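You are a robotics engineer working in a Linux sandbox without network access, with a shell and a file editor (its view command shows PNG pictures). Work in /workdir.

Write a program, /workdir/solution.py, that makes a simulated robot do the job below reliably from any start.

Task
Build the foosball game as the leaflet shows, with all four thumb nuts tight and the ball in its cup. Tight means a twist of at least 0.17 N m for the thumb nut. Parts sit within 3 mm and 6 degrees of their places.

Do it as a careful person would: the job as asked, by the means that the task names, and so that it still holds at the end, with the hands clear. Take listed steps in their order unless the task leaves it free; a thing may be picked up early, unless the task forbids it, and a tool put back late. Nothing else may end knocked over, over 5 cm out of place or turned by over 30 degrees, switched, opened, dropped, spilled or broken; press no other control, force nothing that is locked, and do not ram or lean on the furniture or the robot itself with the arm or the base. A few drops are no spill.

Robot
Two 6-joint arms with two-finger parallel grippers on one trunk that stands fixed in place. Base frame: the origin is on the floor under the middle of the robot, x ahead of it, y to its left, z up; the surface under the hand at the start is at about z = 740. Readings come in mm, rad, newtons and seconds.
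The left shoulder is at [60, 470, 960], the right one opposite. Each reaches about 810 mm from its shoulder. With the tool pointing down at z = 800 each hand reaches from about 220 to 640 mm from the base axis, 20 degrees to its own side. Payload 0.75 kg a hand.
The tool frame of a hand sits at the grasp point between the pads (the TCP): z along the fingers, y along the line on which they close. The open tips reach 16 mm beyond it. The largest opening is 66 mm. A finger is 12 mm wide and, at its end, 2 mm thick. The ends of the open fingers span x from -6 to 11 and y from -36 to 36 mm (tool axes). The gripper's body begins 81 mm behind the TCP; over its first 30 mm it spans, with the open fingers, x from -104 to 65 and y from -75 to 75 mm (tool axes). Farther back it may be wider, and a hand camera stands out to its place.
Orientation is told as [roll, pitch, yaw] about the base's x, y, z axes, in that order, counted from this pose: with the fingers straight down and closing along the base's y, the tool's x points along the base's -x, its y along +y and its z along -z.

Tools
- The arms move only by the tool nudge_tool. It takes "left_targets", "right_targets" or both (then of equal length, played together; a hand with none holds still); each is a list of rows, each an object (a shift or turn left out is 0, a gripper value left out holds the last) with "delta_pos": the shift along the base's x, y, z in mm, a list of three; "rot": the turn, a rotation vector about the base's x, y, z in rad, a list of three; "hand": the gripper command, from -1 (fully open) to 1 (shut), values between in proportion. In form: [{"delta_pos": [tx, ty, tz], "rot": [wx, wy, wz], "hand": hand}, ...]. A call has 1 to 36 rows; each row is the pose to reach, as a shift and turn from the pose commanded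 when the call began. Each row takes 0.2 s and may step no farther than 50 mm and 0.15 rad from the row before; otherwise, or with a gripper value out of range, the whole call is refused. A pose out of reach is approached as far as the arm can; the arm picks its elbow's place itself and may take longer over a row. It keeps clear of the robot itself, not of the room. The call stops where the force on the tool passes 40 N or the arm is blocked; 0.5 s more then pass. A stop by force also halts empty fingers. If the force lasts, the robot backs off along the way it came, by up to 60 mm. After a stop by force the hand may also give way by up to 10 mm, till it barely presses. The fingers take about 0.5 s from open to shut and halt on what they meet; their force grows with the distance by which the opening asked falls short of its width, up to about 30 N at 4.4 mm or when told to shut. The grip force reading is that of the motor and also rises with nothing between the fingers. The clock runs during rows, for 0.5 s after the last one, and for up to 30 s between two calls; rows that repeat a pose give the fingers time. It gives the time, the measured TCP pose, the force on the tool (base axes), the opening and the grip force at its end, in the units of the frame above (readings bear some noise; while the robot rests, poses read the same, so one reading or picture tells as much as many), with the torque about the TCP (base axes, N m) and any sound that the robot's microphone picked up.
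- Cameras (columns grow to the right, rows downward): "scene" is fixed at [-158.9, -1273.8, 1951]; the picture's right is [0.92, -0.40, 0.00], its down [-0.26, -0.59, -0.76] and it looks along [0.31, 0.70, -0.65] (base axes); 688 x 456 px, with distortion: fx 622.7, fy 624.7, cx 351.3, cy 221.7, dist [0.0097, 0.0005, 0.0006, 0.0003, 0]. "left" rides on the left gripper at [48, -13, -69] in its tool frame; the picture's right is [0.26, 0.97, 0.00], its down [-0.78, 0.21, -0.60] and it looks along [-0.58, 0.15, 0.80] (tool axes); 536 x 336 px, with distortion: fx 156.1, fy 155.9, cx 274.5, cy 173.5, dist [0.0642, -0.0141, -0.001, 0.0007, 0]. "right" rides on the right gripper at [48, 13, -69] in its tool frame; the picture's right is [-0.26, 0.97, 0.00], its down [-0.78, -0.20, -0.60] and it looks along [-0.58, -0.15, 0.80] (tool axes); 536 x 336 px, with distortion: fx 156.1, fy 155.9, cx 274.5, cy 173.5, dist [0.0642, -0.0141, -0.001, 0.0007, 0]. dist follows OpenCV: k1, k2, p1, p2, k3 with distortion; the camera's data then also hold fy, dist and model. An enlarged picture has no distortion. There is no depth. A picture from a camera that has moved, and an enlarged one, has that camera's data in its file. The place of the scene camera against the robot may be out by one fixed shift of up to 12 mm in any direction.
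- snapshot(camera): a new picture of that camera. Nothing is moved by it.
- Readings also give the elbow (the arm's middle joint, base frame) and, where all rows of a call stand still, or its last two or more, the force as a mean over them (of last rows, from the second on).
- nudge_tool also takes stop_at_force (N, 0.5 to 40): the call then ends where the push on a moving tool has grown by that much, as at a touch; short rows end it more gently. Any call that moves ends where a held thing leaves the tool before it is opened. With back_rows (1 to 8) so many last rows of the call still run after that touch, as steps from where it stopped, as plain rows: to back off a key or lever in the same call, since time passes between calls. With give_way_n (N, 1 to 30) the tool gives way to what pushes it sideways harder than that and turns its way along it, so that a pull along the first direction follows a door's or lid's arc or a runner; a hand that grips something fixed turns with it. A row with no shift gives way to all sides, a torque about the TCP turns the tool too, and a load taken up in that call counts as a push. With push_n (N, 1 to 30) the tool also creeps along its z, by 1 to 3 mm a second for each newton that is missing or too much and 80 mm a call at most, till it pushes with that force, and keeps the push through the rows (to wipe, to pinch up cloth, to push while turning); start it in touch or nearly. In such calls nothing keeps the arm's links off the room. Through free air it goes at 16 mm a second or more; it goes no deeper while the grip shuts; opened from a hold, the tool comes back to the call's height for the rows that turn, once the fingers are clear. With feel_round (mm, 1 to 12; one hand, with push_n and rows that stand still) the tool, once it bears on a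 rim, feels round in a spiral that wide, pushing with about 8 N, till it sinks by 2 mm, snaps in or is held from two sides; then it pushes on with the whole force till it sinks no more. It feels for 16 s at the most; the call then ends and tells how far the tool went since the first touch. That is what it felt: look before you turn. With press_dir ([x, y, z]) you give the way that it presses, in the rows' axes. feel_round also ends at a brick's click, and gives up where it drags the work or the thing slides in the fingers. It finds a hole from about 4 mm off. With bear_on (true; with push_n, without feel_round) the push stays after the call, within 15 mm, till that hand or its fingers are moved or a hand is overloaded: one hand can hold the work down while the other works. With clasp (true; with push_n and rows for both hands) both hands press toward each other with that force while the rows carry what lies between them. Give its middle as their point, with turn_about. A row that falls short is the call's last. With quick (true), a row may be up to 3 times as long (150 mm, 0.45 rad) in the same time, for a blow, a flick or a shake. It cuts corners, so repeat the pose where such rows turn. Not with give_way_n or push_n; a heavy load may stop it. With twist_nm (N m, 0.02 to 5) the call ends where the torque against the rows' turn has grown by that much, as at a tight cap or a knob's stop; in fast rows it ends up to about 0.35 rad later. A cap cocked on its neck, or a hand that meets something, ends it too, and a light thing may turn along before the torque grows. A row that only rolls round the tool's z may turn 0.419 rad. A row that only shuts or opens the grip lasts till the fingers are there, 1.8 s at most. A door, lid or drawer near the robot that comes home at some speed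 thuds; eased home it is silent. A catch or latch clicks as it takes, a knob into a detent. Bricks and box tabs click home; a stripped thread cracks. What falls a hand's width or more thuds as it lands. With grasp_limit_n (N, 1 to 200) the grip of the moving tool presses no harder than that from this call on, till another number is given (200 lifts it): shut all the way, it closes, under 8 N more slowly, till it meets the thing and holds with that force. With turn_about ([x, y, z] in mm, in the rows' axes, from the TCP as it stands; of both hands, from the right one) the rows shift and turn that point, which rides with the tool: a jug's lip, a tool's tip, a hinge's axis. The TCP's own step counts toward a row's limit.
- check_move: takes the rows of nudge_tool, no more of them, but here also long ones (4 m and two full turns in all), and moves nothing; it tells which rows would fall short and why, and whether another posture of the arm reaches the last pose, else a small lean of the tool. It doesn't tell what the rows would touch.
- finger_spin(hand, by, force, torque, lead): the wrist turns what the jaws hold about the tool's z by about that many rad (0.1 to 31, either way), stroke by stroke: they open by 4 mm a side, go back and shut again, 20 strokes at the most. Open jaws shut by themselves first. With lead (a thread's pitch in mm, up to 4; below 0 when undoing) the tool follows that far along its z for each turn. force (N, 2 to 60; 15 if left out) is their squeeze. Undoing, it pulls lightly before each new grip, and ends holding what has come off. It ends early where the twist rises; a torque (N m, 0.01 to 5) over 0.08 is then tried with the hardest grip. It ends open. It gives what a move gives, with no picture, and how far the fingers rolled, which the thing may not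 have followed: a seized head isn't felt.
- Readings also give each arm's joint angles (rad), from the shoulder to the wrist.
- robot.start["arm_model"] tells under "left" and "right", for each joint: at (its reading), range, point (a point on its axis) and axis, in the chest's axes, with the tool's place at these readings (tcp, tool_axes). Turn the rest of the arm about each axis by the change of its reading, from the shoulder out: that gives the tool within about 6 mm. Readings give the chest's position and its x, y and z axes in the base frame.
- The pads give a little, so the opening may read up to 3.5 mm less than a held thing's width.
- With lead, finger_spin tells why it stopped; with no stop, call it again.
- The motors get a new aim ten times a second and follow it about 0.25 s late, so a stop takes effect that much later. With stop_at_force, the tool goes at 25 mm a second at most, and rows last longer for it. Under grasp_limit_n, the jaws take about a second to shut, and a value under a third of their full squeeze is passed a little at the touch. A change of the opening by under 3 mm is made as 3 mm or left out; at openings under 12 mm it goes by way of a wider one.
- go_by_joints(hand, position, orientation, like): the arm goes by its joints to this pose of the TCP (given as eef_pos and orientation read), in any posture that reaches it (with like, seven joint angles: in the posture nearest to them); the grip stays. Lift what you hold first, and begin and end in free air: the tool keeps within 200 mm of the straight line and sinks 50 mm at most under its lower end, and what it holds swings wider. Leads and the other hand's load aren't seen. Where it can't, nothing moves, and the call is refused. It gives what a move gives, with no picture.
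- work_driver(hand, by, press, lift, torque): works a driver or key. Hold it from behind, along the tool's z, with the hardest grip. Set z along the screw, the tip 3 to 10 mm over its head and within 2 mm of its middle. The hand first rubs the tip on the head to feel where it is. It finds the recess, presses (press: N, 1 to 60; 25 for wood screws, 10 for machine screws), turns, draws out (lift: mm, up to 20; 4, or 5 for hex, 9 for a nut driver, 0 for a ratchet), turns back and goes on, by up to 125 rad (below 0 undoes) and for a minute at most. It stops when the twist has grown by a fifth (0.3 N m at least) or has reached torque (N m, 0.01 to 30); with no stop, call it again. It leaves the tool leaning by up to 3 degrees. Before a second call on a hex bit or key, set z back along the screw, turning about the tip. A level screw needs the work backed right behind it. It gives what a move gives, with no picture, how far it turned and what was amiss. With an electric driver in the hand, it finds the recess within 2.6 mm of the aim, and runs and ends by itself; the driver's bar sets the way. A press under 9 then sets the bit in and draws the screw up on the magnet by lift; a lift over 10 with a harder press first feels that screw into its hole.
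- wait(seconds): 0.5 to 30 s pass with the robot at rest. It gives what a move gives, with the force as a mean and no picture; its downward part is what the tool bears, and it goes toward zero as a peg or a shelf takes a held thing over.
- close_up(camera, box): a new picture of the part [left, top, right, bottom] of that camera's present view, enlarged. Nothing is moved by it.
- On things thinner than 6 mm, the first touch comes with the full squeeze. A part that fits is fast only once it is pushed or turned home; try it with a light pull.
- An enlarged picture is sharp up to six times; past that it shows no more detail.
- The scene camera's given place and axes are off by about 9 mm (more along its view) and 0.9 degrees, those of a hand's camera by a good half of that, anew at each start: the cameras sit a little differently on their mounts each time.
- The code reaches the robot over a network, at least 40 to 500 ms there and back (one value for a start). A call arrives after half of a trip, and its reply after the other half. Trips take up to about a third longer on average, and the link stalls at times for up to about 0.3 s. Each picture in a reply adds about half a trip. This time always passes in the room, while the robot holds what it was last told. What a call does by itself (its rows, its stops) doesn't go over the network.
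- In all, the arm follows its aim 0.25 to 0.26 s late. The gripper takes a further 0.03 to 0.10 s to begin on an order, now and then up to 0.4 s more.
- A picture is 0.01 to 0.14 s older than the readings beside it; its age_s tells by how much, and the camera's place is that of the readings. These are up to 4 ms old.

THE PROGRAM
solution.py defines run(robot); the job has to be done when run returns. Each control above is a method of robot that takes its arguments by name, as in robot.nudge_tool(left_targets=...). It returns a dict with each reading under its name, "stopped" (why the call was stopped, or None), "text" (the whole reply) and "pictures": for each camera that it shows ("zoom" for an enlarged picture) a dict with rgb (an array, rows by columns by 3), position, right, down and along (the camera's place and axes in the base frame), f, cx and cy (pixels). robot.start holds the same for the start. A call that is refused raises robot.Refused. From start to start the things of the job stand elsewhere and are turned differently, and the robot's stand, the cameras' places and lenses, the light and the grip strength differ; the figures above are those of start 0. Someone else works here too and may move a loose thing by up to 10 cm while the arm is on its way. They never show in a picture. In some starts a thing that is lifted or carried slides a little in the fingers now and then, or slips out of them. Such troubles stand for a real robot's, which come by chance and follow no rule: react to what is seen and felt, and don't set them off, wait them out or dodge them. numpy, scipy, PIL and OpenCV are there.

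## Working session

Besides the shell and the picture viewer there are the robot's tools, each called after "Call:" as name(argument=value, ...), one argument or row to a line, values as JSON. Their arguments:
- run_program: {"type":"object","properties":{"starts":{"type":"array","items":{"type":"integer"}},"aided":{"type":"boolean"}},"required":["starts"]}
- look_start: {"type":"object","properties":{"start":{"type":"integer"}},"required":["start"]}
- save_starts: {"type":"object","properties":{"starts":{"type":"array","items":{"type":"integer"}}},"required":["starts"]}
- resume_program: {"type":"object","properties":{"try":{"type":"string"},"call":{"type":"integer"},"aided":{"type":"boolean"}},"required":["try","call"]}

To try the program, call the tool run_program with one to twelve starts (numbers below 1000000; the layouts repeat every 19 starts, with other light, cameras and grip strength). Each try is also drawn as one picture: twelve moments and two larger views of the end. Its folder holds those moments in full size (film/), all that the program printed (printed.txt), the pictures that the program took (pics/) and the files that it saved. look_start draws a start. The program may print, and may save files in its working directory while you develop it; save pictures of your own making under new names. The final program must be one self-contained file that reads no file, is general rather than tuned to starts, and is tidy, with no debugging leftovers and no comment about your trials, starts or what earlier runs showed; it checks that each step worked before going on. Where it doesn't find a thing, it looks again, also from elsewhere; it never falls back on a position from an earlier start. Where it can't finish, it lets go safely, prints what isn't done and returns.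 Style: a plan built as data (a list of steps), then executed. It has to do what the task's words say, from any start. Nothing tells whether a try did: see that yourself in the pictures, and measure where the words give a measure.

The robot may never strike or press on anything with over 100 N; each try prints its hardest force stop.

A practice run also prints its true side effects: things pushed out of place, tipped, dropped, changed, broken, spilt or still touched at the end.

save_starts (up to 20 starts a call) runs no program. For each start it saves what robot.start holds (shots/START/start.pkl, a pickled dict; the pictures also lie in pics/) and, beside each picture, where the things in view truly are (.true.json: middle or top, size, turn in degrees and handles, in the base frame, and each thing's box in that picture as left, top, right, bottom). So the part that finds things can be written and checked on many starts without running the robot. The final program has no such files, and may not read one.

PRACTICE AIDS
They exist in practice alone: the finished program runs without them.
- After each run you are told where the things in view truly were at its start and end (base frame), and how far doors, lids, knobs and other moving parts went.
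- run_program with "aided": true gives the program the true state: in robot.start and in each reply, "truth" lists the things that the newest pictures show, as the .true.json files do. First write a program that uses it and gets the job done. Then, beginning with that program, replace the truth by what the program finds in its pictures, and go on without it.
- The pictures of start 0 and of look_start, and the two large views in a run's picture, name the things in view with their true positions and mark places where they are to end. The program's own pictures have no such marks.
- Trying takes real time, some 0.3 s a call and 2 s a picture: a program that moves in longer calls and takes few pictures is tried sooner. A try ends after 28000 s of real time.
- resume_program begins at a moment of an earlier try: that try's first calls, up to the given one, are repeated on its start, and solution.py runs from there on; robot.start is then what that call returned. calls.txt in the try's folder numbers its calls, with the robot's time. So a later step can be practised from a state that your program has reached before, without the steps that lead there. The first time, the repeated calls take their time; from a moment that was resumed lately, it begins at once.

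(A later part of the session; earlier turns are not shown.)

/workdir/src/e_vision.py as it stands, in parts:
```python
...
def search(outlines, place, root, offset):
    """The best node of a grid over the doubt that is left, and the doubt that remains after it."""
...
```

```bash
cd /workdir && cat src/k_legs.py; cat dev/harness.py; cat dev/stub.py; cat dev/tr.sh dev/lg.sh
```

```text
# ---------------------------------------------------------------- choosing grasps

STEEP, STEEPEST, STEEPEST_RIGHTING = 37 * DEG, 46 * DEG, 56 * DEG
RELAY_COST = 3.0


class Grasps:
    """Tool poses in a thing's frame, with the width between the fingers and a cost for each."""

    def __init__(self, tools, widths, costs):
        self.tools, self.widths, self.costs = np.array(tools), np.array(widths, float), np.array(costs, float)


@functools.lru_cache(maxsize=None)
def grasps_of(kind):
    """All ways to hold a kind. It costs extra where the camera misses its marks, or can't tell a nut's tilt."""
    rows = []
    for (point, line, width, cost), side, angle in itertools.product(kind.grips, SIDES, range(0, 360, 9)):
        upright = -unit(EZ - line * line[2]) if abs(line[2]) < 0.999 else EY
        fingers = turn(line * angle * DEG) @ upright
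        rotation = np.column_stack([np.cross(side * line, fingers), side * line, fingers])
        if (kind.rests @ fingers).min() > -math.cos(STEEPEST_RIGHTING):
            continue
        for beyond, extra in ((8.0, 0.0), (4.5, 0.3)):
            tool = pose(point - rotation @ (PAD - EZ * beyond), rotation)
            points = apply(tool, np.vstack([opened(width + 3), BODY_POINTS]))
            if kind.shape.clearance(points, 2).min() > 0.5:
                x, _, z = (apply(inverse(tool), np.reshape(kind.marks, (-1, 3))) - CAMERA).T
                unseen = len(x) and not ((x < 0.08 * z) & (x > -0.45 * z)).any()
                head_on = np.interp(unit(apply(tool, CAMERA) - point)[2], np.cos([26 * DEG, 12 * DEG]), (0, 3)) * (kind is NUT)
                rows.append((tool, width, cost + extra + 1.5 * unseen + head_on))
    return Grasps(*zip(*rows))


class Ends:
    """For each grasp, the best of some poses of a thing: its cost, the pose, and the opening to use there.

    `margin` is the reach to spare that is wanted, as the thing may come to sit askew in the fingers.
    """

    def __init__(self, arm, grasps, poses, costs, relief, wanted=True, steepest=STEEPEST, margin=1.0):
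        upright = -np.einsum("pk,gk->pg", poses[:, 2, :3], grasps.tools[:, :3, 2])
        place, grasp = np.nonzero((upright > math.cos(steepest)) & wanted)
        tools = poses[place] @ grasps.tools[grasp]
        cost = np.broadcast_to(costs, len(poses))[place] + 0.8 * (np.arccos(upright[place, grasp].clip(0, 1)) / (25 * DEG)) ** 2
        if arm:
            room = np.minimum(arm.room(tools), arm.room(pose(EZ * 30) @ tools) + 3)
            cost = cost + np.interp(room, (0, margin, margin + 14), (1 + 0.3 * margin, 1, 0))
            cost[(room < 0) | cramped(tools)] = np.inf
        keep = np.isfinite(cost)
        place, grasp, tools, cost = place[keep], grasp[keep], tools[keep], cost[keep]
        openings = np.minimum(grasps.widths[grasp] + [[11.0], [5.0]], OPEN)
        near = np.array([snags(relief, tools, openings[0]), snags(relief, tools, openings[1]) + 0.7])
        cost, opening = cost + near.min(0), np.choose(near.argmin(0), openings)
        self.all = grasp, tools, cost
        order = np.argsort(-cost)
        self.cost, self.opening = np.full(len(grasps.tools), np.inf), np.zeros(len(grasps.tools))
        self.pose = np.zeros_like(grasps.tools)
        self.cost[grasp[order]], self.opening[grasp[order]], self.pose[grasp[order]] = cost[order], opening[order], poses[place[order]]

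    @property
    def possible(self):
        return np.isfinite(self.cost)


class Leg:
    """One arm takes a thing with one grasp and puts it down: in its seat if `last`, else on the way."""

    def __init__(self, arm, thing, pick, drop, last, extra=0.0):
        grasps = grasps_of(thing.kind)
        costs = grasps.costs + pick.cost + drop.cost
        k = costs.argmin()
        self.arm, self.thing, self.last, self.cost = arm, thing, last, costs[k] + extra
        self.grasp, self.width, self.openings = grasps.tools[k], grasps.widths[k], (pick.opening[k], drop.opening[k])
        self.start, self.taking, self.end = thing.pose, inverse(thing.pose) @ pick.pose[k], drop.pose[k]

    @property
    def tool(self):
        """Where the hand has to be to take the thing as it lies now."""
        return self.thing.pose @ self.taking @ self.grasp


def takings(thing):
    """The poses that a thing may have once the fingers are shut on it, and their costs.

    Fingers that come a little askew to its flat sides turn it square to them.
    """
    kind = thing.kind
    middle, cants = pose(kind.grips[0][0] * EZ), (0, -9, 9, -16, 16) if len(kind.rolls) == 1 and len(kind.twins) < 3 else (0,)
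    poses = np.array([thing.pose @ middle @ pose(rotation=turn(EX * cant * DEG)) @ inverse(middle) for cant in cants])
    return (poses[:, None] @ kind.twins).reshape(-1, 4, 4), np.repeat(0.25 * np.abs(cants), len(kind.twins))


def seatings(kind, place):
    """The poses in which a thing may go into its seat, and their costs."""
    poses = (place @ kind.twins[:, None] @ kind.rolls).reshape(-1, 4, 4)
    return poses, 6 * (1 - poses[:, 2, 2])


@functools.lru_cache(maxsize=None)
def footprint(kind, rest):
    """Points under a resting thing: where it needs support, and where it needs room."""
    corners = apply(kind.resting(kind.rests[rest]), kind.shape.corners)[:, :2]
    low, high = corners.min(0), corners.max(0)
    middle, half = (low + high) / 2, (high - low) / 2
    return [np.pad(grid(*(np.linspace(m - h, m + h, int(h / 3) + 2) for m, h in zip(middle, size))), ((0, 0), (0, 1)))
            for size in (0.75 * half, half + 4)]


def spots(kind, rest, relief, cabinet, preference, count):
    """Level places with room for a thing, the most preferred first, as poses of the support and costs."""
    places = grid(np.arange(200, 720, 7.0), np.arange(-560, 561, 7.0))
    chance = np.random.default_rng(0)
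    places = places[np.argsort(preference(places) + chance.uniform(0, 45, len(places)))[:6000]]
    frames = levelled(cabinet) @ np.vstack([spins(24), spins(4), spins(4), spins(4)])[chance.integers(36, size=len(places))]
    frames[:, :2, 3] = places
    support, room = (carried(frames, points) for points in footprint(kind, rest))
    level, around = relief.under(support), relief.under(room, 2)
    frames[:, 2, 3] = level.max(1)
    good = (np.ptp(level, axis=1) < 1.5) & (around.max(1) < level.max(1) + 1.5) & (around.min(1) > TABLE - 5)
    good &= np.isin(np.rint((level.max(1) - TABLE) / 10), (0, 1, 3, 9))
    narrow = np.ptp(around, axis=1) > 3
    perches = [(cabinet @ step.seat @ pose(EZ * RAIL_HEIGHT), 4.0) for step in PLAN if step.kind is RAIL and kind in BARS.values()]
    perches = [perch for perch in perches if abs(relief.gap(apply(perch[0], footprint(kind, 0)[0]))) < 1.5 and not rest]
    return perches + list(zip(frames[good], 2.5 * narrow[good]))[:count]


def leanings(kind, rest, righting):
    """Poses in which a thing may be let go so that it comes to this rest, and their costs."""
    poses, costs = [kind.resting(kind.rests[rest])], [0.0]
    axes = (EX,) if kind.shape.slender else (EX, EY)
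    for side, axis, angle, rise in itertools.product(SIDES, axes, kind.leans * righting, (0, 9)):
        poses.append(shifted(kind.resting(turn(side * axis * angle * DEG) @ kind.rests[rest]), EZ * rise))
        costs.append(1.5 * angle / min(kind.leans) + 0.15 * rise)
    return (kind.twins[:, None] @ np.array(poses)).reshape(-1, 4, 4), np.tile(costs, len(kind.twins))


def plan_leg(arms, table, thing, step, margin, avoid=(), relays=True):
    """The cheapest next leg that brings a thing to a step's seat, or nearer to it; or None.

    Grasps like those in `avoid` have failed before.
    """
    kind, grasps, relief, cabinet = thing.kind, grasps_of(thing.kind), table.relief(thing), table.cabinet.pose
    righting = bool(thing.pose[2, 2] < 0.8)
    steepest = STEEPEST_RIGHTING if righting else STEEPEST
    picks = {arm: Ends(arm, grasps, *takings(thing), relief, steepest=steepest) for arm in arms}
    for pick, failed in itertools.product(picks.values(), avoid):
        pick.cost += 2.0 * (np.abs(pick.pose @ grasps.tools - failed)[:, :3] < (0.3, 0.3, 0.3, 8)).all((1, 2))
    drops = {arm: Ends(arm, grasps, *seatings(kind, cabinet @ step.release), relief, margin=margin) for arm in arms}
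    legs = [Leg(arm, thing, picks[arm], drops[arm], True) for arm in arms]
    pairs = itertools.product((a for a in arms if picks[a].possible.any()), (a for a in arms if drops[a].possible.any()))
    for (first, second), rest in itertools.product(pairs, range(len(kind.rests))):
        if not relays or min(leg.cost for leg in legs) < RELAY_COST + 1.5:
            break
        lifted_out = rest > 0 and rest == kind.settled(thing.pose)[0] and thing in table.inside()
        if rest and kind.rests[rest][2] < thing.pose[2, 2] + 0.5 and not lifted_out:
            continue

        def preference(places):
            stretch = sum(np.maximum(np.linalg.norm(places - arm.link.shoulder[:2], axis=1) - 530, 0) for arm in (first, second))
            return stretch + 0.1 * np.linalg.norm(places - thing.middle[:2], axis=1)

        poses, costs = leanings(kind, rest, righting)
        places = [(spot, narrow) for spot, narrow in spots(kind, rest, relief, cabinet, preference, 700)
                  if not righting or spot[2, 3] < TABLE + 12]
        for count, (spot, narrow) in enumerate(places[:100 if righting else None]):
            if count > 20 and min(leg.cost for leg in legs) < RELAY_COST + 0.03 * count:
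                break
            drop = Ends(first, grasps, spot @ poses, costs, relief, picks[first].possible, steepest, 8.0)
            if drop.cost.min() < GRAZE + 3 * righting:
                there = Thing(kind, spot @ kind.resting(kind.rests[rest]))
                again = Ends(second, grasps, *takings(there), relief, drops[second].possible)
                onward = min(Leg(second, there, again, drops[second], True).cost, 10 + 3 * rest if righting else np.inf)
                legs.append(Leg(first, thing, picks[first], drop, False, RELAY_COST + narrow + onward))
    best = min(legs, key=lambda leg: leg.cost)
    return best if np.isfinite(best.cost) else None
"""dev runner: loads src as a module, logs record() calls, saves checkpoints, resumes from them"""
import sys,types,pickle,os,time,glob,io,traceback
sys.path.insert(0,'/workdir/dev')
from load import load
F=types.ModuleType('foos'); sys.modules['foos']=F; load(F.__dict__)
import numpy as np, cv2
np.set_printoptions(linewidth=250,suppress=True,precision=2)
def constants():
    C={}
    for k in F.PARTS+[F.FRAME,F.LEAFLET,F.TRAY,F.RACK,F.PIN]: C['K'+k.name]=k; C['S'+k.name]=k.shape
    for s in F.PLAN: C['P'+s.title]=s
    C['finger']=F.FINGER; C['shadow']=F.FINGER_SHADOW
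    return C
class Stop(BaseException): pass
class Robot:
    def __init__(s,robot,n=0): s.r=robot; s.n=n; s.start=robot.start; s.Refused=robot.Refused; s.t=0; s.truth=None; s.last=None
    def __getattr__(s,name):
        def call(**k):
            s.n+=1; r=getattr(s.r,name)(**k); s.t=r.get('time_s',s.t)
            if r.get('truth'): s.truth=r['truth']
            if name=='nudge_tool':
                s.last=r
                L=[l for l in r['text'].split('\n') if not l.startswith(('left_','right_','chest','time_s','truth'))]
                if r['stopped'] or r.get('sound'): log('reply',stopped=r['stopped'],sound=r.get('sound'))
            return r
        return call
R=None; N=[0]; LOG=None; HOOK=None
def dump(obj,path):
    ids={id(v):k for k,v in constants().items()}
    class P(pickle.Pickler):
        def persistent_id(s,o): return 'robot' if isinstance(o,Robot) else ids.get(id(o))
    P(open(path,'wb')).dump(obj)
def undump(path,robot=None):
    C=constants(); C['robot']=robot
    class U(pickle.Unpickler):
        def persistent_load(s,k): return C[k]
    return U(open(path,'rb')).load()
def fmt(v):
    if isinstance(v,np.ndarray) and v.shape==(4,4): return '(%.1f,%.1f,%.1f|%.0f t%.0f)'%(*v[:3,3],np.degrees(np.arctan2(v[1,0],v[0,0])),np.degrees(np.arccos(min(1,abs(v[2,2])))))
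    if isinstance(v,np.ndarray) and v.shape==(6,): return str(v/([F.DEG]*3+[1]*3))
    if isinstance(v,(float,np.floating)): return '%.3f'%v if abs(v)<0.1 else '%.2f'%v
    if isinstance(v,(complex,np.complexfloating)): return '(%.0f,%.0f)'%(v.real,v.imag)
    if isinstance(v,F.Kind): return v.name
    return str(v)
def log(tag,**info):
    LOG.write('c%d t%.0f %s %s\n'%(R.n,R.t,tag,' '.join('%s=%s'%(k,fmt(v)) for k,v in info.items()))); LOG.flush()
AIDED=[False]
def judge(b,final=False):
    """true offsets of the seated parts"""
    if not AIDED[0]: return
    T=R.snapshot(camera='scene').get('truth'); T=T['things'] if isinstance(T,dict) else T
    cab=[t for t in T if 'cabinet' in t['name']]
    if not cab: return
    c=F.flat_pose(*cab[0]['centre'][:2],740,cab[0]['yaw']*F.DEG)@F.pose((0,13.4,0)); out=[]
    for step in b.table.seated:
        want=F.apply(step.seat,step.kind.shape.middle); name={'rail':'side rail','ball':'yellow ball'}.get(step.kind.name,step.kind.name)
        ts=[(F.apply(F.inverse(c),t['centre'])-want,t) for t in T if t['name']==name]
        if not ts: continue
        d,t=min(ts,key=lambda x:np.linalg.norm(x[0]))
        if np.abs(d).max()>2.2 or t.get('tilt',0)>2: out.append('%s %s t%s'%(step.title,np.rint(d).astype(int).tolist(),t.get('tilt')))
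    log('TRUTH',off='; '.join(out))
    if final: print('off:','; '.join(out))
def record(tag,views,bodies=(),**info):
    if tag=='tow': return
    if tag=='checkpoint':
        b=info['builder']; judge(b); dump(b,'ck%d.pkl'%R.n); log('CHECKPOINT',done=len(b.done),cpu=int(time.process_time()))
        if HOOK: HOOK(tag,b)
        return
    if views is not None:
        views=views if isinstance(views,list) else [views]
        for v in views:
            if not hasattr(v,'file'):
                v.file='v%d.jpg'%N[0]; cv2.imwrite('rec/'+v.file,v.rgb[...,::-1],[1,96]); N[0]+=1
        rid=len(os.listdir('rec/i'))
        dump(dict(tag=tag,info=info,bodies=list(bodies),views=[dict(file=v.file,f=v.f,centre=v.centre,pose=v.pose,fingers=v.fingers,tint=v.tint) for v in views]),'rec/i/%d.pkl'%rid)
        info=dict(info,**({'at':bodies[0][1]} if len(bodies) and bodies[0][1] is not None else {})); tag='#%d %s'%(rid,tag)
    log(tag,**info)
    if HOOK: HOOK(tag,info)
F.record=record
def main(robot,resume=None,hook=None,body=None):
    """resume=(run folder, call)"""
    global R,LOG,HOOK
    os.makedirs('rec/i',exist_ok=True); LOG=open('log.txt','w'); HOOK=hook; R=Robot(robot,resume[1] if resume else 0)
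    AIDED[0]='truth' in robot.start; b=None
    try:
        if resume:
            b=undump('/workdir/runs/%s/ck%d.pkl'%resume,R); b.prepare=lambda: b.__dict__.pop('prepare')
            b.__dict__.setdefault('tries',dict.fromkeys(F.PLAN,0))
        else: b=F.Builder(R)
        if body: body(b)
        else:
            b.build(); print('left:',[s.title for s in b.waiting])
    except Stop: print('stopped')
    except Exception: print(traceback.format_exc()[-900:])
    if b is not None: judge(b,True); print('done',len(b.done))
    print('calls',R.n,'t',int(R.t),'cpu',int(time.process_time()))
import sys; sys.path.insert(0,'/workdir/dev')
import harness as H, builtins
H.F.print=lambda t: builtins.print(t.replace('; the commanded pose is now the measured one','').replace('stopped in row','row')[:110])
def hook(tag,x):
    if tag=='trouble':
        hook.n=getattr(hook,'n',0)+1
        if hook.n>=8: raise H.Stop()
def run(robot): H.main(robot,hook=hook)
#!/bin/bash
# tr.sh RUN [lines before] [first] [last]: the lines before each trouble
d=/workdir/runs/$1
grep -v "${SKIP:-dipped\|hauled\|kept\|CHECKP}" $d/log.txt | sed 's/at=//; s/count=[0-9.]* //; s/stopped in row.*grew.*/TWIST/; s/quality=/q=/; s/share=/s=/; s/kind=//; s/  */ /g; s/-0\. /0 /g; s/ t[0-9]* / /; s/text=//' | cut -c1-${W:-140} | awk -v B=${2:-5} -v F=${3:-1} -v L=${4:-99} '{buf[NR]=$0} / trouble /{n++; if(n>=F&&n<=L){for(i=(NR-B>last?NR-B:last+1);i<=NR;i++)print buf[i]; print "--"}; last=NR}'
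#!/bin/bash
# lg.sh RUN [from] [to] : compact log
d=/workdir/runs/$1
awk -v a=${2:-0} -v b=${3:-99999} '{c=substr($1,2)+0; if(c>=a&&c<=b)print}' $d/log.txt | grep -v ' cabinet share=0.[789]' | grep -v "${SKIP:-dipped}" | sed 's/at=//; s/count=[0-9.]* //; s/stopped in row.*grew.*one/TWIST/; s/quality=/q=/; s/share=/s=/; s/kind=//; s/  */ /g; s/-0\. /0 /g' | cut -c1-${W:-170}
```

```bash
cd /workdir && dev/tr.sh 042_start13 6 | cut -c1-190 | head -90
```

```text
c161 pull pin=4 shift=[-30. 0. 0.] gone=[-27.43 2.36 0.07] opening=4.90 to=(436.2,-39.8,740.0|-114 t0)
c162 #39 cabinet s=0.91 (437.4,-38.1,740.0|-114 t0)
c162 series total=24.58 series=[[5, 150, 6], [4, 210, 6]]
c168 #40 cabinet s=0.86 (436.7,-38.0,739.9|-114 t0)
c171 close in miss=[0.55 0.89 0.29]
c176 pin opening=11.90
c176 trouble the fingers did not get the pin
--
c181 #41 cabinet s=0.88 (438.0,-37.2,740.1|-114 t0)
c181 series total=25.97 series=[[5, 150, 6], [4, 210, 6]]
c184 #42 cabinet s=0.87 (437.2,-37.3,739.9|-114 t0)
c187 close in miss=[-1.9 0.97 2.66]
c188 close in miss=[ 1.24 0.69 -1.8 ]
c193 pin opening=11.90
c193 trouble the fingers did not get the pin
--
c982 #265 cabinet s=0.81 (371.9,-30.8,739.8|-76 t0)
c982 seen height=-2.79 offset=[ 2.4 -0.61 -0.01]
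c989 #266 cabinet s=0.88 (371.6,-30.4,739.2|-76 t0)
c992 #267 cabinet s=0.88 (372.1,-31.6,739.4|-76 t0)
c992 #268 thumb nut s=0.093 weakest=0.089 (466.0,-78.6,839.5|59 t4)
c992 seated miss=[[0.0, 0.0, 0.0], [0.0, 0.0, 0.0]]
c992 trouble the thumb nut is not in its seat
--
c1003 #271 cabinet s=0.84 (372.6,-30.5,739.7|-76 t0)
c1003 #272 thumb nut s=0.19 weakest=0.19 (466.4,-77.6,836.0|59 t6)
c1003 seated miss=[[0.0, 0.0, 0.0], [0.0, 0.0, 0.0]]
c1003 series total=6.39 series=[]
c1007 #274 refound thumb nut q=0.18 (456.9,-134.2,816.4|104 t80)
c1011 #276 refound thumb nut q=0.40 (346.2,42.5,793.2|-62 t50)
c1011 trouble the thumb nut is not where it was
--
c1231 #340 tile 
c1234 #341 tile 
c1237 #342 tile 
c1239 #343 tile 
c1241 #344 tile 
c1241 series total=14.91 series=[]
c1241 trouble no hand can bring a thumb nut to its seat
--
c1282 #359 tile 
c1285 #360 tile 
c1288 #361 tile 
c1290 #362 tile 
c1292 #363 tile 
c1292 series total=25.12 series=[]
c1292 trouble no hand can bring a thumb nut to its seat
--
c1333 #378 tile 
c1336 #379 tile 
c1339 #380 tile 
c1341 #381 tile 
c1343 #382 tile 
c1343 series total=35.16 series=[]
c1343 trouble no hand can bring a thumb nut to its seat
--
c1392 #400 tile 
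c1394 #401 tile 
c1394 found thumb nut q=0.53 pose=(560.4,-654.2,781.8|75 t84)
c1394 series total=45.18 series=[]
c1398 #403 refound thumb nut q=0.21 (579.7,-667.1,777.9|-72 t79)
c1402 #405 refound thumb nut q=0.27 (669.4,-759.4,766.7|-99 t86)
c1402 trouble the thumb nut is not where it was
--
```

```bash
cd /workdir && SKIP='dipped\|hauled\|tile' W=150 dev/lg.sh 042_start13 925 1060; python3 dev/show.py 042_start13 41,42,258-268 0.55
```

```text
c925 t1603 wring twist=-0.020 opening=21.60
c926 t1604 wring twist=0.030 opening=21.60
c927 t1605 wring twist=0.020 opening=21.60
c928 t1606 wring twist=0.050 opening=21.60
c929 t1608 wring twist=0.030 opening=21.60
c930 t1609 wring twist=0.10 opening=21.60
c931 t1610 wring twist=0.010 opening=21.60
c932 t1611 wring twist=0.000 opening=21.60
c933 t1612 wring twist=0.060 opening=21.60
c934 t1613 wring twist=0.13 opening=21.60
c935 t1614 wring twist=0.32 opening=21.90
c936 t1615 wring twist=0.30 opening=22.40
c940 t1619 TRUTH off=red keeper rod [2, 3, 0] t9; red forward rod [2, 3, 0] t9; blue forward rod [2, 0, 0] t9; blue keeper rod [2, 0, 0] t9
c940 t1619 CHECKPOINT done=10 cpu=224
c940 t1619 series total=6.30 series=[]
c944 t1628 #250 kept thumb nut q=0.88 (343.0,-466.5,746.3|-0 t2)
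c944 t1628 #251 kept ball q=0.82 (411.0,-497.2,745.5|-8 t2)
c944 t1628 leg arm=right cost=0.048 last=True start=(344.6,-465.3,766.8|-135 t2) end=(464.2,-80.0,858.4|59 t0)
c948 t1636 #252 thumb nut s=0.90 weakest=0.90 (344.7,-467.0,745.9|-2 t1)
c951 t1642 close in miss=[-0.58 -0.56 -0.37]
c953 t1645 shut opening=22.70 miss=[-0.16 -0.25 -0.14 0.12 1.25 0.11]
c956 t1647 #253 thumb nut s=0.92 weakest=0.88 (343.0,-466.8,773.5|-138 t1)
c959 t1654 #254 thumb nut s=0.90 weakest=0.88 (463.4,-75.3,864.7|60 t0)
c962 t1657 #256 thumb nut s=0.81 weakest=0.81 (465.4,-77.2,851.1|60 t1)
c967 t1664 #258 thumb nut s=0.90 weakest=0.90 (475.1,-106.7,834.1|59 t0)
c967 t1664 sounded height=1.02
c971 t1668 #260 thumb nut s=0.88 weakest=0.87 (465.4,-78.5,853.4|59 t0)
c972 t1672 dip aim=[0. 0. 0.] tried=[-1.04 1.34 0. ] height=-0.17
c973 t1674 dip aim=[0. 0. 0.] tried=[-0.51 -0.94 0. ] height=3.23
c974 t1676 dip aim=[0. 0. 0.] tried=[ 1.23 -0.78 -0.01] height=4.43
c975 t1678 dip aim=[0. 0. 0.] tried=[ 0.3 -0.5 0.01] height=2.64
c976 t1680 peck height=-1.73 offset=[ 0.78 -0.39 0. ]
c978 t1680 #262 thumb nut s=0.83 weakest=0.83 (467.4,-77.1,842.5|60 t0)
c978 t1680 seen height=-1.52 offset=[ 1.46 -0.34 0. ]
c979 t1684 dip aim=[-0.18 0.17 -0.01] tried=[ 0.27 -0.35 -0.01] height=3.03
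c980 t1686 peck height=-3.01 offset=[ 2.83 -0.47 -0.01]
c982 t1686 #264 thumb nut s=0.57 weakest=0.56 (468.0,-76.5,841.3|59 t0)
c982 t1686 seen height=-2.79 offset=[ 2.4 -0.61 -0.01]
c992 t1698 #268 thumb nut s=0.093 weakest=0.089 (466.0,-78.6,839.5|59 t4)
c992 t1698 seated miss=[[0.0, 0.0, 0.0], [0.0, 0.0, 0.0]]
c992 t1698 trouble text=the thumb nut is not in its seat
c1003 t1718 #272 thumb nut s=0.19 weakest=0.19 (466.4,-77.6,836.0|59 t6)
c1003 t1718 seated miss=[[0.0, 0.0, 0.0], [0.0, 0.0, 0.0]]
c1003 t1718 series total=6.39 series=[]
c1007 t1726 #273 kept thumb nut q=0.088 (470.0,-85.5,828.8|60 t11)
c1007 t1726 #274 refound thumb nut q=0.18 (456.9,-134.2,816.4|104 t80)
c1011 t1736 #275 kept thumb nut q=0.085 (474.6,-77.6,836.9|59 t4)
c1011 t1736 #276 refound thumb nut q=0.40 (346.2,42.5,793.2|-62 t50)
c1011 t1736 trouble text=the thumb nut is not where it was
c1037 t1777 found thumb nut q=0.85 pose=(409.8,-440.1,745.5|9 t2)
c1037 t1777 found blue score bar q=0.79 pose=(565.3,-409.8,747.6|-91 t4)
c1037 t1777 found red score bar q=0.78 pose=(518.8,-408.1,747.3|-91 t4)
c1037 t1777 found ball q=0.77 pose=(409.8,-495.9,746.5|-8 t0)
```

View /tmp/m.png

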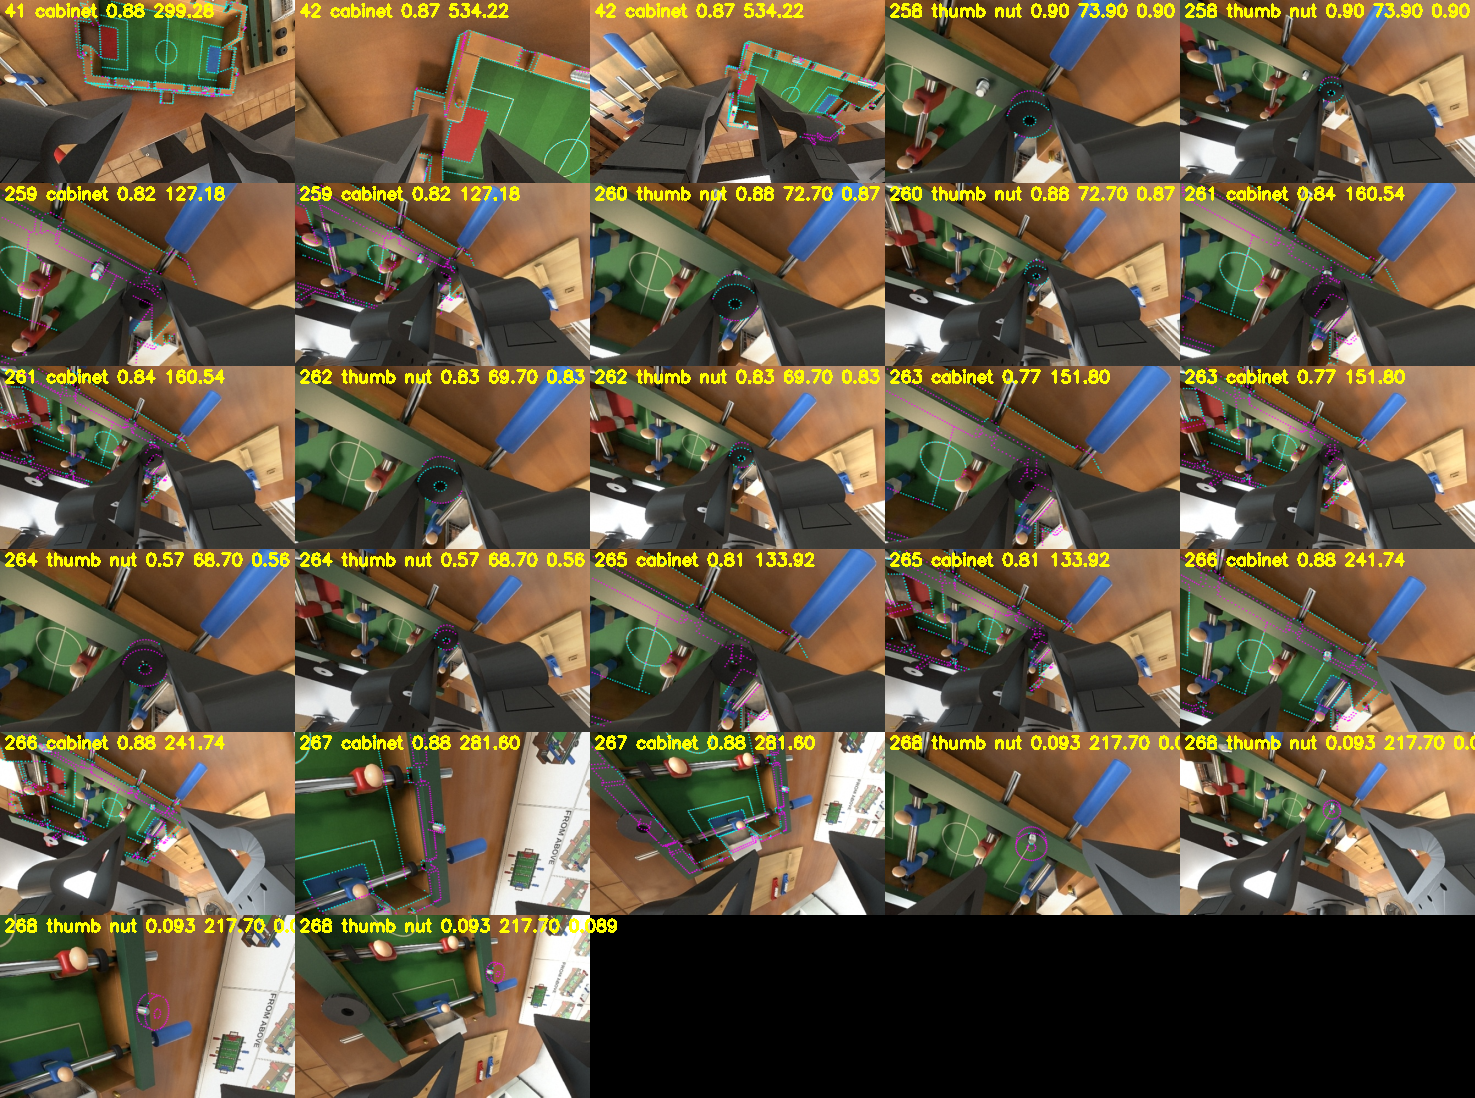

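```bash
cd /workdir && cat > dev/nutstat.py <<'E'
import re,sys,glob
rows=[]
for d in sorted(sum((glob.glob('/workdir/runs/%s_start*'%p) for p in sys.argv[1].split(',')),[])):
    L=open(d+'/log.txt').read().split('\n'); cur=None; nut=False
    for l in L:
        if ' sounded ' in l: nut=True; snd=float(l.split('=')[1]); cur=[]
        if not nut: continue
        f=lambda k:[float(x) for x in re.search(k+r'=\[(.*?)\]',l).group(1).split()]
        if ' dip ' in l: tried=f('tried'); aim=f('aim')
        if ' peck ' in l: ph=float(re.search(r'height=(\S+)',l).group(1)); po=f('offset')
        if 'thumb nut share' in l: sh=float(re.search(r'share=(\S+)',l).group(1)); tl=re.search(r't(\d+)\)',l).group(1)
        if ' seen ' in l: cur.append('(%.1f,%.1f)>(%.1f,%.1f)h%.1f s%.2f t%s'%(*tried[:2],*f('offset')[:2],float(re.search(r'height=(\S+)',l).group(1)),sh,tl))
        if ' seated ' in l or ' trouble ' in l:
            m=re.search(r'\[\[(.*?)\]',l)
            print(d.split('/')[-1].replace('_start','/'),'z%.1f'%snd,' | '.join(cur),'=>',(m.group(1) if m and sh>0.44 else 'FAIL')); nut=False
E
python3 dev/nutstat.py 041,042 | cut -c1-230
```

```text
041/10 z0.4 (0.8,-0.3)>(0.3,0.3)h-3.6 s0.88 t1 => 0.6, -0.1, 0.0
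041/10 z0.1 (-0.3,0.1)>(0.3,0.2)h-2.4 s0.85 t2 => -0.2, 0.5, 0.0
041/10 z0.4 (-0.6,0.1)>(-0.1,-0.1)h-3.8 s0.88 t1 => -0.1, -0.1, 0.0
041/10 z0.5 (-0.1,0.5)>(0.7,0.0)h-3.0 s0.70 t2 => 0.3, -0.2, 0.0
041/12 z1.2 (0.2,-0.1)>(-0.8,0.4)h-3.0 s0.71 t1 => -0.0, 0.3, 0.3
041/12 z-0.2 (-0.5,0.7)>(-0.4,-0.1)h-1.6 s0.70 t0 => 0.1, -0.1, 0.0
041/12 z0.0 (0.0,0.2)>(0.5,-0.6)h-3.2 s0.92 t2 => 0.4, -0.5, 0.0
041/12 z-0.1 (-0.2,0.8)>(-0.1,0.5)h-0.3 s0.83 t0 | (0.7,-0.4)>(0.6,0.2)h-1.8 s0.85 t1 => 0.3, -0.2, 0.5
041/2 z0.5 (0.5,-0.1)>(0.2,0.4)h-2.4 s0.88 t1 => 0.0, 0.4, 0.1
041/2 z0.5 (0.3,0.5)>(0.0,-0.4)h-2.9 s0.91 t0 => -0.0, 0.2, 0.0
041/2 z2.9 (-0.6,0.7)>(0.1,0.6)h-0.5 s0.71 t0 | (-0.6,-0.5)>(0.3,-0.4)h-0.1 s0.68 t0 | (-0.4,0.3)>(-0.2,0.5)h-0.7 s0.68 t1 | (0.4,0.3)>(0.2,-0.1)h-0.2 s0.69 t1 | (0.7,-0.9)>(0.8,-0.4)h-0.1 s0.69 t0 | (-0.1,-0.3)>(0.6,-0.4)h-0.1 s0
041/2 z-0.3 (0.7,-0.5)>(1.1,-0.7)h-1.2 s0.78 t0 | (-0.0,-0.5)>(1.2,-0.9)h-1.1 s0.80 t1 | (-0.3,0.5)>(0.3,0.5)h-2.1 s0.81 t1 => 0.4, 0.0, 0.0
041/2 z-0.4 (0.6,-0.4)>(0.3,0.4)h-3.9 s0.88 t1 => 0.3, 0.4, 0.0
041/4 z-0.0 (-0.5,0.4)>(0.0,0.1)h-3.2 s0.90 t1 => -0.4, 0.2, 0.0
041/4 z-0.1 (-0.3,0.2)>(-0.5,-0.4)h-0.4 s0.92 t0 | (-0.3,-0.9)>(-2.9,-2.4)h0.2 s0.92 t3 | (-0.0,0.5)>(0.6,0.1)h-2.5 s0.91 t2 => 0.2, 0.3, 0.0
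041/4 z-0.1 (0.5,-0.2)>(0.5,-0.1)h-2.9 s0.69 t1 => -0.1, -0.3, 0.0
041/4 z-0.5 (1.0,-0.5)>(0.1,-0.2)h-4.0 s0.87 t0 => -0.1, -0.3, 0.0
041/8 z0.5 (0.2,-0.3)>(0.3,-0.3)h-3.8 s0.80 t2 => 0.4, -0.5, 0.0
041/8 z-0.6 (-0.5,0.8)>(0.2,0.1)h-3.4 s0.64 t2 => 0.1, 0.4, 0.4
041/8 z0.3 (0.1,0.5)>(1.2,-0.2)h-2.6 s0.87 t2 => 0.1, -0.0, 0.0
041/8 z0.9 (0.4,0.6)>(-0.1,-0.1)h-3.4 s0.81 t1 => 0.9, -0.7, 0.1
042/1 z0.2 (-0.3,0.6)>(0.3,0.3)h-3.2 s0.83 t1 => 0.6, 0.3, 0.0
042/1 z0.8 (-0.0,0.7)>(0.2,0.1)h-3.5 s0.76 t1 => -0.2, 0.2, 0.0
042/1 z0.3 (0.6,0.6)>(0.4,1.0)h0.4 s0.82 t0 | (0.5,0.3)>(-0.2,1.9)h0.7 s0.84 t0 | (-0.1,0.2)>(0.1,-0.9)h-2.5 s0.83 t1 => -0.3, -0.9, 0.1
042/1 z1.1 (-0.6,-0.2)>(-1.9,0.3)h-4.1 s0.75 t1 => -0.2, 0.1, 0.0
042/11 z0.1 (-0.4,-0.2)>(0.4,0.2)h-3.7 s0.89 t1 => 0.5, -0.4, 0.0
042/11 z0.4 (0.2,-0.7)>(-0.3,0.6)h-3.2 s0.88 t1 => 0.2, -0.0, 0.0
042/11 z-0.2 (-0.7,0.2)>(-1.1,0.2)h-1.4 s0.76 t1 | (0.1,0.3)>(0.8,0.1)h-2.8 s0.78 t1 => 0.4, -0.4, 0.0
042/11 z1.4 (-0.2,-0.5)>(0.1,-0.6)h-0.5 s0.77 t1 | (-0.3,-0.0)>(-2.5,0.5)h-3.8 s0.77 t0 => -0.2, 0.2, 0.2
042/13 z0.2 (0.1,0.7)>(0.1,-0.0)h-3.2 s0.88 t1 => -0.2, 0.5, 0.0
042/13 z0.4 (0.7,-0.5)>(0.1,-0.3)h-2.0 s0.71 t1 => -0.5, 0.3, 0.0
042/13 z1.0 (0.3,-0.5)>(1.5,-0.3)h-1.5 s0.83 t0 | (0.3,-0.3)>(2.4,-0.6)h-2.8 s0.57 t0 => FAIL
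042/13 z0.9 (0.9,-0.1)>(-0.1,-0.0)h-2.2 s0.84 t0 => 0.0, -0.1, 0.0
042/27 z0.8 (-0.1,0.3)>(-0.2,-0.0)h-3.9 s0.85 t1 => 0.3, -0.3, 0.0
042/27 z0.9 (0.4,0.9)>(-0.4,0.2)h-3.1 s0.69 t1 => 0.4, 0.1, 0.0
042/27 z0.5 (-0.7,0.5)>(-0.0,-0.1)h-2.7 s0.82 t1 => 0.3, -0.0, 0.1
042/27 z0.7 (-0.0,-0.2)>(-0.4,-0.0)h-3.6 s0.77 t1 => -0.4, 0.1, 0.0
042/29 z0.3 (-0.1,0.5)>(0.2,0.2)h-3.1 s0.90 t1 => 0.4, -0.0, 0.0
042/29 z0.3 (0.3,0.3)>(-0.1,0.3)h-0.9 s0.86 t1 | (-0.5,0.8)>(-0.2,-0.5)h-3.3 s0.86 t1 => -0.0, -0.4, 0.0
042/29 z0.5 (-0.2,0.5)>(-0.0,-0.3)h-3.5 s0.85 t1 => 0.0, -0.4, 0.0
042/29 z0.0 (0.6,-0.7)>(-0.1,0.6)h-3.4 s0.72 t1 => 0.3, 0.5, 0.0
042/3 z0.4 (-0.1,0.8)>(-0.3,0.0)h-3.3 s0.87 t1 => -0.4, 0.3, 0.0
042/3 z1.0 (-0.0,0.1)>(-0.0,0.4)h-3.8 s0.91 t1 => 0.5, 0.3, 0.0
042/3 z1.0 (0.2,-0.6)>(-0.5,-0.2)h-2.6 s0.86 t0 => 0.1, -0.1, 0.0
042/3 z0.9 (-0.4,0.1)>(-0.8,0.1)h-4.0 s0.79 t1 => -0.4, -0.1, 0.0
042/5 z0.8 (-0.4,0.3)>(-1.2,0.5)h-2.2 s0.63 t0 => 0.0, 0.3, 0.0
042/5 z0.7 (0.8,0.3)>(0.1,-0.2)h-3.4 s0.68 t1 => 0.1, 0.0, 0.0
042/5 z0.9 (0.4,-0.7)>(-0.8,0.7)h-3.6 s0.76 t1 => 0.3, 0.3, 0.0
042/5 z0.5 (0.1,0.3)>(-0.8,-0.4)h-1.5 s0.80 t0 | (-1.9,1.2)>(0.7,0.6)h-2.7 s0.77 t0 => 0.5, -0.1, 0.0
042/7 z0.1 (-0.3,-0.1)>(0.1,0.1)h-3.9 s0.88 t1 => -0.5, 0.8, 0.0
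042/7 z-0.3 (-0.6,0.3)>(0.0,-0.5)h-2.2 s0.87 t0 => 0.4, -0.5, 0.9
042/7 z0.7 (-0.3,0.4)>(0.6,-0.1)h-3.0 s0.84 t1 => 0.2, -0.2, 0.0
042/7 z1.0 (0.6,0.6)>(-0.3,-0.2)h-2.0 s0.83 t0 => -0.1, -0.1, 0.0
```

```bash
cd /workdir && SKIP='dipped\|hauled\|tile\|kept' W=130 dev/lg.sh 042_start11 690 950 | grep -v "series\|close in" | head -70
```

```text
c699 t1021 pin opening=4.90
c706 t1028 pull pin=5 shift=[-15. 25.98 0. ] gone=[-11.82 30.81 0.36] opening=4.90 to=(388.3,111.9,740.0|-143 t0)
c718 t1042 pin opening=4.90
c722 t1046 pull pin=6 shift=[ 15. -25.98 0. ] gone=[ 11.2 -28.07 -1.1 ] opening=4.90 to=(394.9,96.6,740.0|-136 t0)
c723 t1046 #193 cabinet s=0.57 (394.8,96.2,740.4|-136 t0)
c727 t1052 pull pin=6 shift=[ 15. -25.98 0. ] gone=[ 11.86 -26.53 -0.42] opening=4.90 to=(399.7,82.1,740.0|-131 t0)
c728 t1052 #194 cabinet s=0.58 (400.0,82.7,740.2|-131 t0)
c731 t1057 pull pin=6 shift=[15. 0. 0.] gone=[14.48 -0.61 -0.09] opening=4.90 to=(412.2,85.5,740.0|-129 t0)
c732 t1057 #195 cabinet s=0.57 (411.3,85.5,739.7|-129 t0)
c734 t1061 pull pin=6 shift=[ 7.5 -12.99 0. ] gone=[ 5.95 -10.61 -0.01] opening=4.90 to=(413.8,79.7,740.0|-127 t0)
c735 t1061 #196 cabinet s=0.56 (414.2,79.8,739.7|-127 t0)
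c737 t1065 pull pin=6 shift=[ 7.5 -12.99 0. ] gone=[ 6.69 -12.43 -0.01] opening=4.90 to=(416.7,72.8,740.0|-124 t0)
c738 t1065 #197 cabinet s=0.56 (415.9,72.9,740.2|-124 t0)
c749 t1080 pin opening=4.90
c756 t1087 pull pin=5 shift=[-25.98 15. 0. ] gone=[-23.37 18.17 0.42] opening=4.90 to=(400.8,81.2,740.0|-118 t0)
c761 t1093 pull pin=5 shift=[-15. 25.98 0. ] gone=[-16.45 22.61 -1.87] opening=4.90 to=(395.2,93.8,740.0|-113 t0)
c769 t1102 pull pin=5 shift=[-30. 0. 0.] gone=[-33.45 -5.76 2.71] opening=4.90 to=(369.9,81.1,740.0|-108 t0)
c772 t1106 pull pin=5 shift=[-12.99 7.5 0. ] gone=[-10.03 8.73 -2.72] opening=4.90 to=(367.6,86.8,740.0|-105 t0)
c777 t1111 pull pin=5 shift=[15. 25.98 0. ] gone=[16.31 29.08 0.81] opening=4.90 to=(384.3,114.8,740.0|-105 t0)
c789 t1126 pin opening=5.30
c793 t1130 pull pin=2 shift=[ 15. -25.98 0. ] gone=[ 13.76 -23.75 -2.12] opening=5.30 to=(393.0,97.6,740.0|-100 t0)
c798 t1136 pull pin=2 shift=[ 15. -25.98 0. ] gone=[ 15.78 -25.3 -1.21] opening=5.30 to=(403.8,82.7,740.0|-94 t0)
c803 t1142 pull pin=2 shift=[ 15. -25.98 0. ] gone=[ 16.79 -24.76 0.76] opening=5.30 to=(413.9,68.1,740.0|-88 t0)
c816 t1163 pin opening=4.90
c820 t1167 pull pin=6 shift=[30. 0. 0.] gone=[32.85 -2.85 -0.54] opening=4.90 to=(429.4,70.1,740.0|-80 t0)
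c821 t1167 #209 cabinet s=0.46 (429.1,69.6,740.1|-80 t0)
c825 t1173 pull pin=6 shift=[30. 0. 0.] gone=[31.45 -2.07 0.21] opening=4.90 to=(445.1,68.6,740.0|-74 t0)
c826 t1173 #210 cabinet s=0.42 (445.5,68.5,740.5|-74 t0)
c828 t1177 pull pin=6 shift=[15. 0. 0.] gone=[11.61 -0.36 -0.07] opening=4.90 to=(451.4,68.2,740.0|-72 t0)
c829 t1177 #211 cabinet s=0.43 (450.6,67.7,740.5|-72 t0)
c842 t1199 pin opening=5.30
c846 t1203 pull pin=1 shift=[-25.98 15. 0. ] gone=[-25.54 14.93 -1.22] opening=5.30 to=(433.8,78.2,740.0|-66 t0)
c851 t1209 pull pin=1 shift=[-25.98 15. 0. ] gone=[-26.81 15.03 -0.67] opening=5.30 to=(418.3,87.1,740.0|-59 t0)
c856 t1214 pull pin=1 shift=[ 0. 30. 0.] gone=[-1.55 29.89 0.12] opening=5.30 to=(421.9,114.3,740.0|-56 t0)
c868 t1232 pin opening=4.90
c874 t1238 pull pin=4 shift=[-15. -25.98 0. ] gone=[-18.66 -27.9 -0.2 ] opening=4.90 to=(414.6,99.6,740.0|-50 t0)
c875 t1238 #217 cabinet s=0.54 (414.6,100.8,741.4|-50 t0)
c879 t1244 pull pin=4 shift=[ 0 -30. 0.] gone=[ -4.45 -29.64 -1.77] opening=4.90 to=(416.9,82.7,740.0|-45 t0)
c880 t1244 #218 cabinet s=0.60 (415.8,85.4,739.8|-44 t0)
c884 t1249 pull pin=4 shift=[-15. -25.98 0. ] gone=[-19.27 -25.37 0.3 ] opening=4.90 to=(402.9,74.0,740.0|-38 t0)
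c885 t1249 #219 cabinet s=0.57 (402.6,75.3,740.1|-38 t0)
c892 t1258 pull pin=4 shift=[-15. -25.98 0. ] gone=[-19.71 -28.54 0.19] opening=4.90 to=(388.0,62.5,740.0|-32 t0)
c893 t1258 #220 cabinet s=0.57 (388.6,64.5,740.2|-31 t0)
c898 t1265 pull pin=4 shift=[ 7.5 -12.99 0. ] gone=[ 3.96 -15.55 0.61] opening=4.90 to=(394.1,55.7,740.0|-28 t0)
c899 t1265 #221 cabinet s=0.60 (392.6,56.7,740.6|-28 t0)
c907 t1280 leg arm=right cost=0.85 last=True start=(422.2,-170.1,771.0|4 t0) end=(375.4,-23.9,837.0|-28 t0)
c912 t1286 #224 rail s=0.87 weakest=0.81 (398.7,-172.9,756.6|-176 t5)
c918 t1295 shut opening=17.00 miss=[ 0.02 0.23 0.08 -0.85 0.05 0.04]
c921 t1297 #225 rail s=0.80 weakest=0.76 (398.2,-173.1,784.6|-176 t6)
c924 t1300 #226 rail s=0.67 weakest=0.63 (351.1,-14.8,864.1|152 t1)
c927 t1302 #228 rail s=0.68 weakest=0.65 (356.1,-10.3,854.5|151 t0)
c929 t1305 dip aim=[0. 0. 0.] tried=[-1.01 0.16 -0.01] height=1.67
c930 t1306 dip aim=[0. 0. 0.] tried=[-0.68 0.15 0 ] height=4.21
c931 t1308 peck height=-4.51 offset=[-0.61 0.07 0 ]
c933 t1308 #230 rail s=0.66 weakest=0.65 (355.8,-11.1,837.5|152 t2)
c933 t1308 seen height=-3.15 offset=[-0.69 -0.61 0. ]
c945 t1325 #234 rail s=0.77 weakest=0.66 (356.3,-10.5,822.3|151 t3)
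c945 t1325 seated miss=[[-0.1, -1.4, 0.5], [-0.1, -1.3, 0.2]]
c946 t1325 TRUTH off=red forward rod [2, 0, 0] t9; red keeper rod [3, -9, 0] t9; blue keeper rod [1, -10, 0] t9; blue forward rod 
c946 t1325 CHECKPOINT done=8 cpu=238
```

```bash
cd /workdir && grep " cabinet " runs/042_start11/log.txt | awk '{c=substr($1,2)+0; if(c>=540&&c<=900) printf "%s %s %s; ",$1,$3,$5}' | sed 's/share=//g'; echo; python3 dev/show.py 042_start11 191n,192n,198n,199n,203n,204n,205n,207n,208n,212n,213n,216n 0.7
```

```text
c543 #170 0.84; c547 #172 0.78; c558 #173 0.53; c566 #174 0.54; c572 #175 0.80; c583 #176 0.58; c589 #177 0.74; c599 #178 0.49; c604 #179 0.51; c610 #180 0.78; c623 #181 0.71; c631 #182 0.67; c637 #183 0.71; c651 #184 0.35; c651 trouble cabinet; c656 #185 0.80; c659 #186 0.69; c674 #187 0.46; c682 #188 0.56; c690 #189 0.72; c693 #190 0.75; c707 #191 0.77; c713 #192 0.71; c723 #193 0.57; c728 #194 0.58; c732 #195 0.57; c735 #196 0.56; c738 #197 0.56; c744 #198 0.78; c757 #199 0.76; c762 #200 0.82; c770 #201 0.80; c773 #202 0.83; c778 #203 0.76; c784 #204 0.75; c794 #205 0.71; c799 #206 0.75; c804 #207 0.74; c811 #208 0.73; c821 #209 0.46; c826 #210 0.42; c829 #211 0.43; c836 #212 0.88; c847 #213 0.83; c852 #214 0.80; c857 #215 0.78; c863 #216 0.75; c875 #217 0.54; c880 #218 0.60; c885 #219 0.57; c893 #220 0.57; c899 #221 0.60; 
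```

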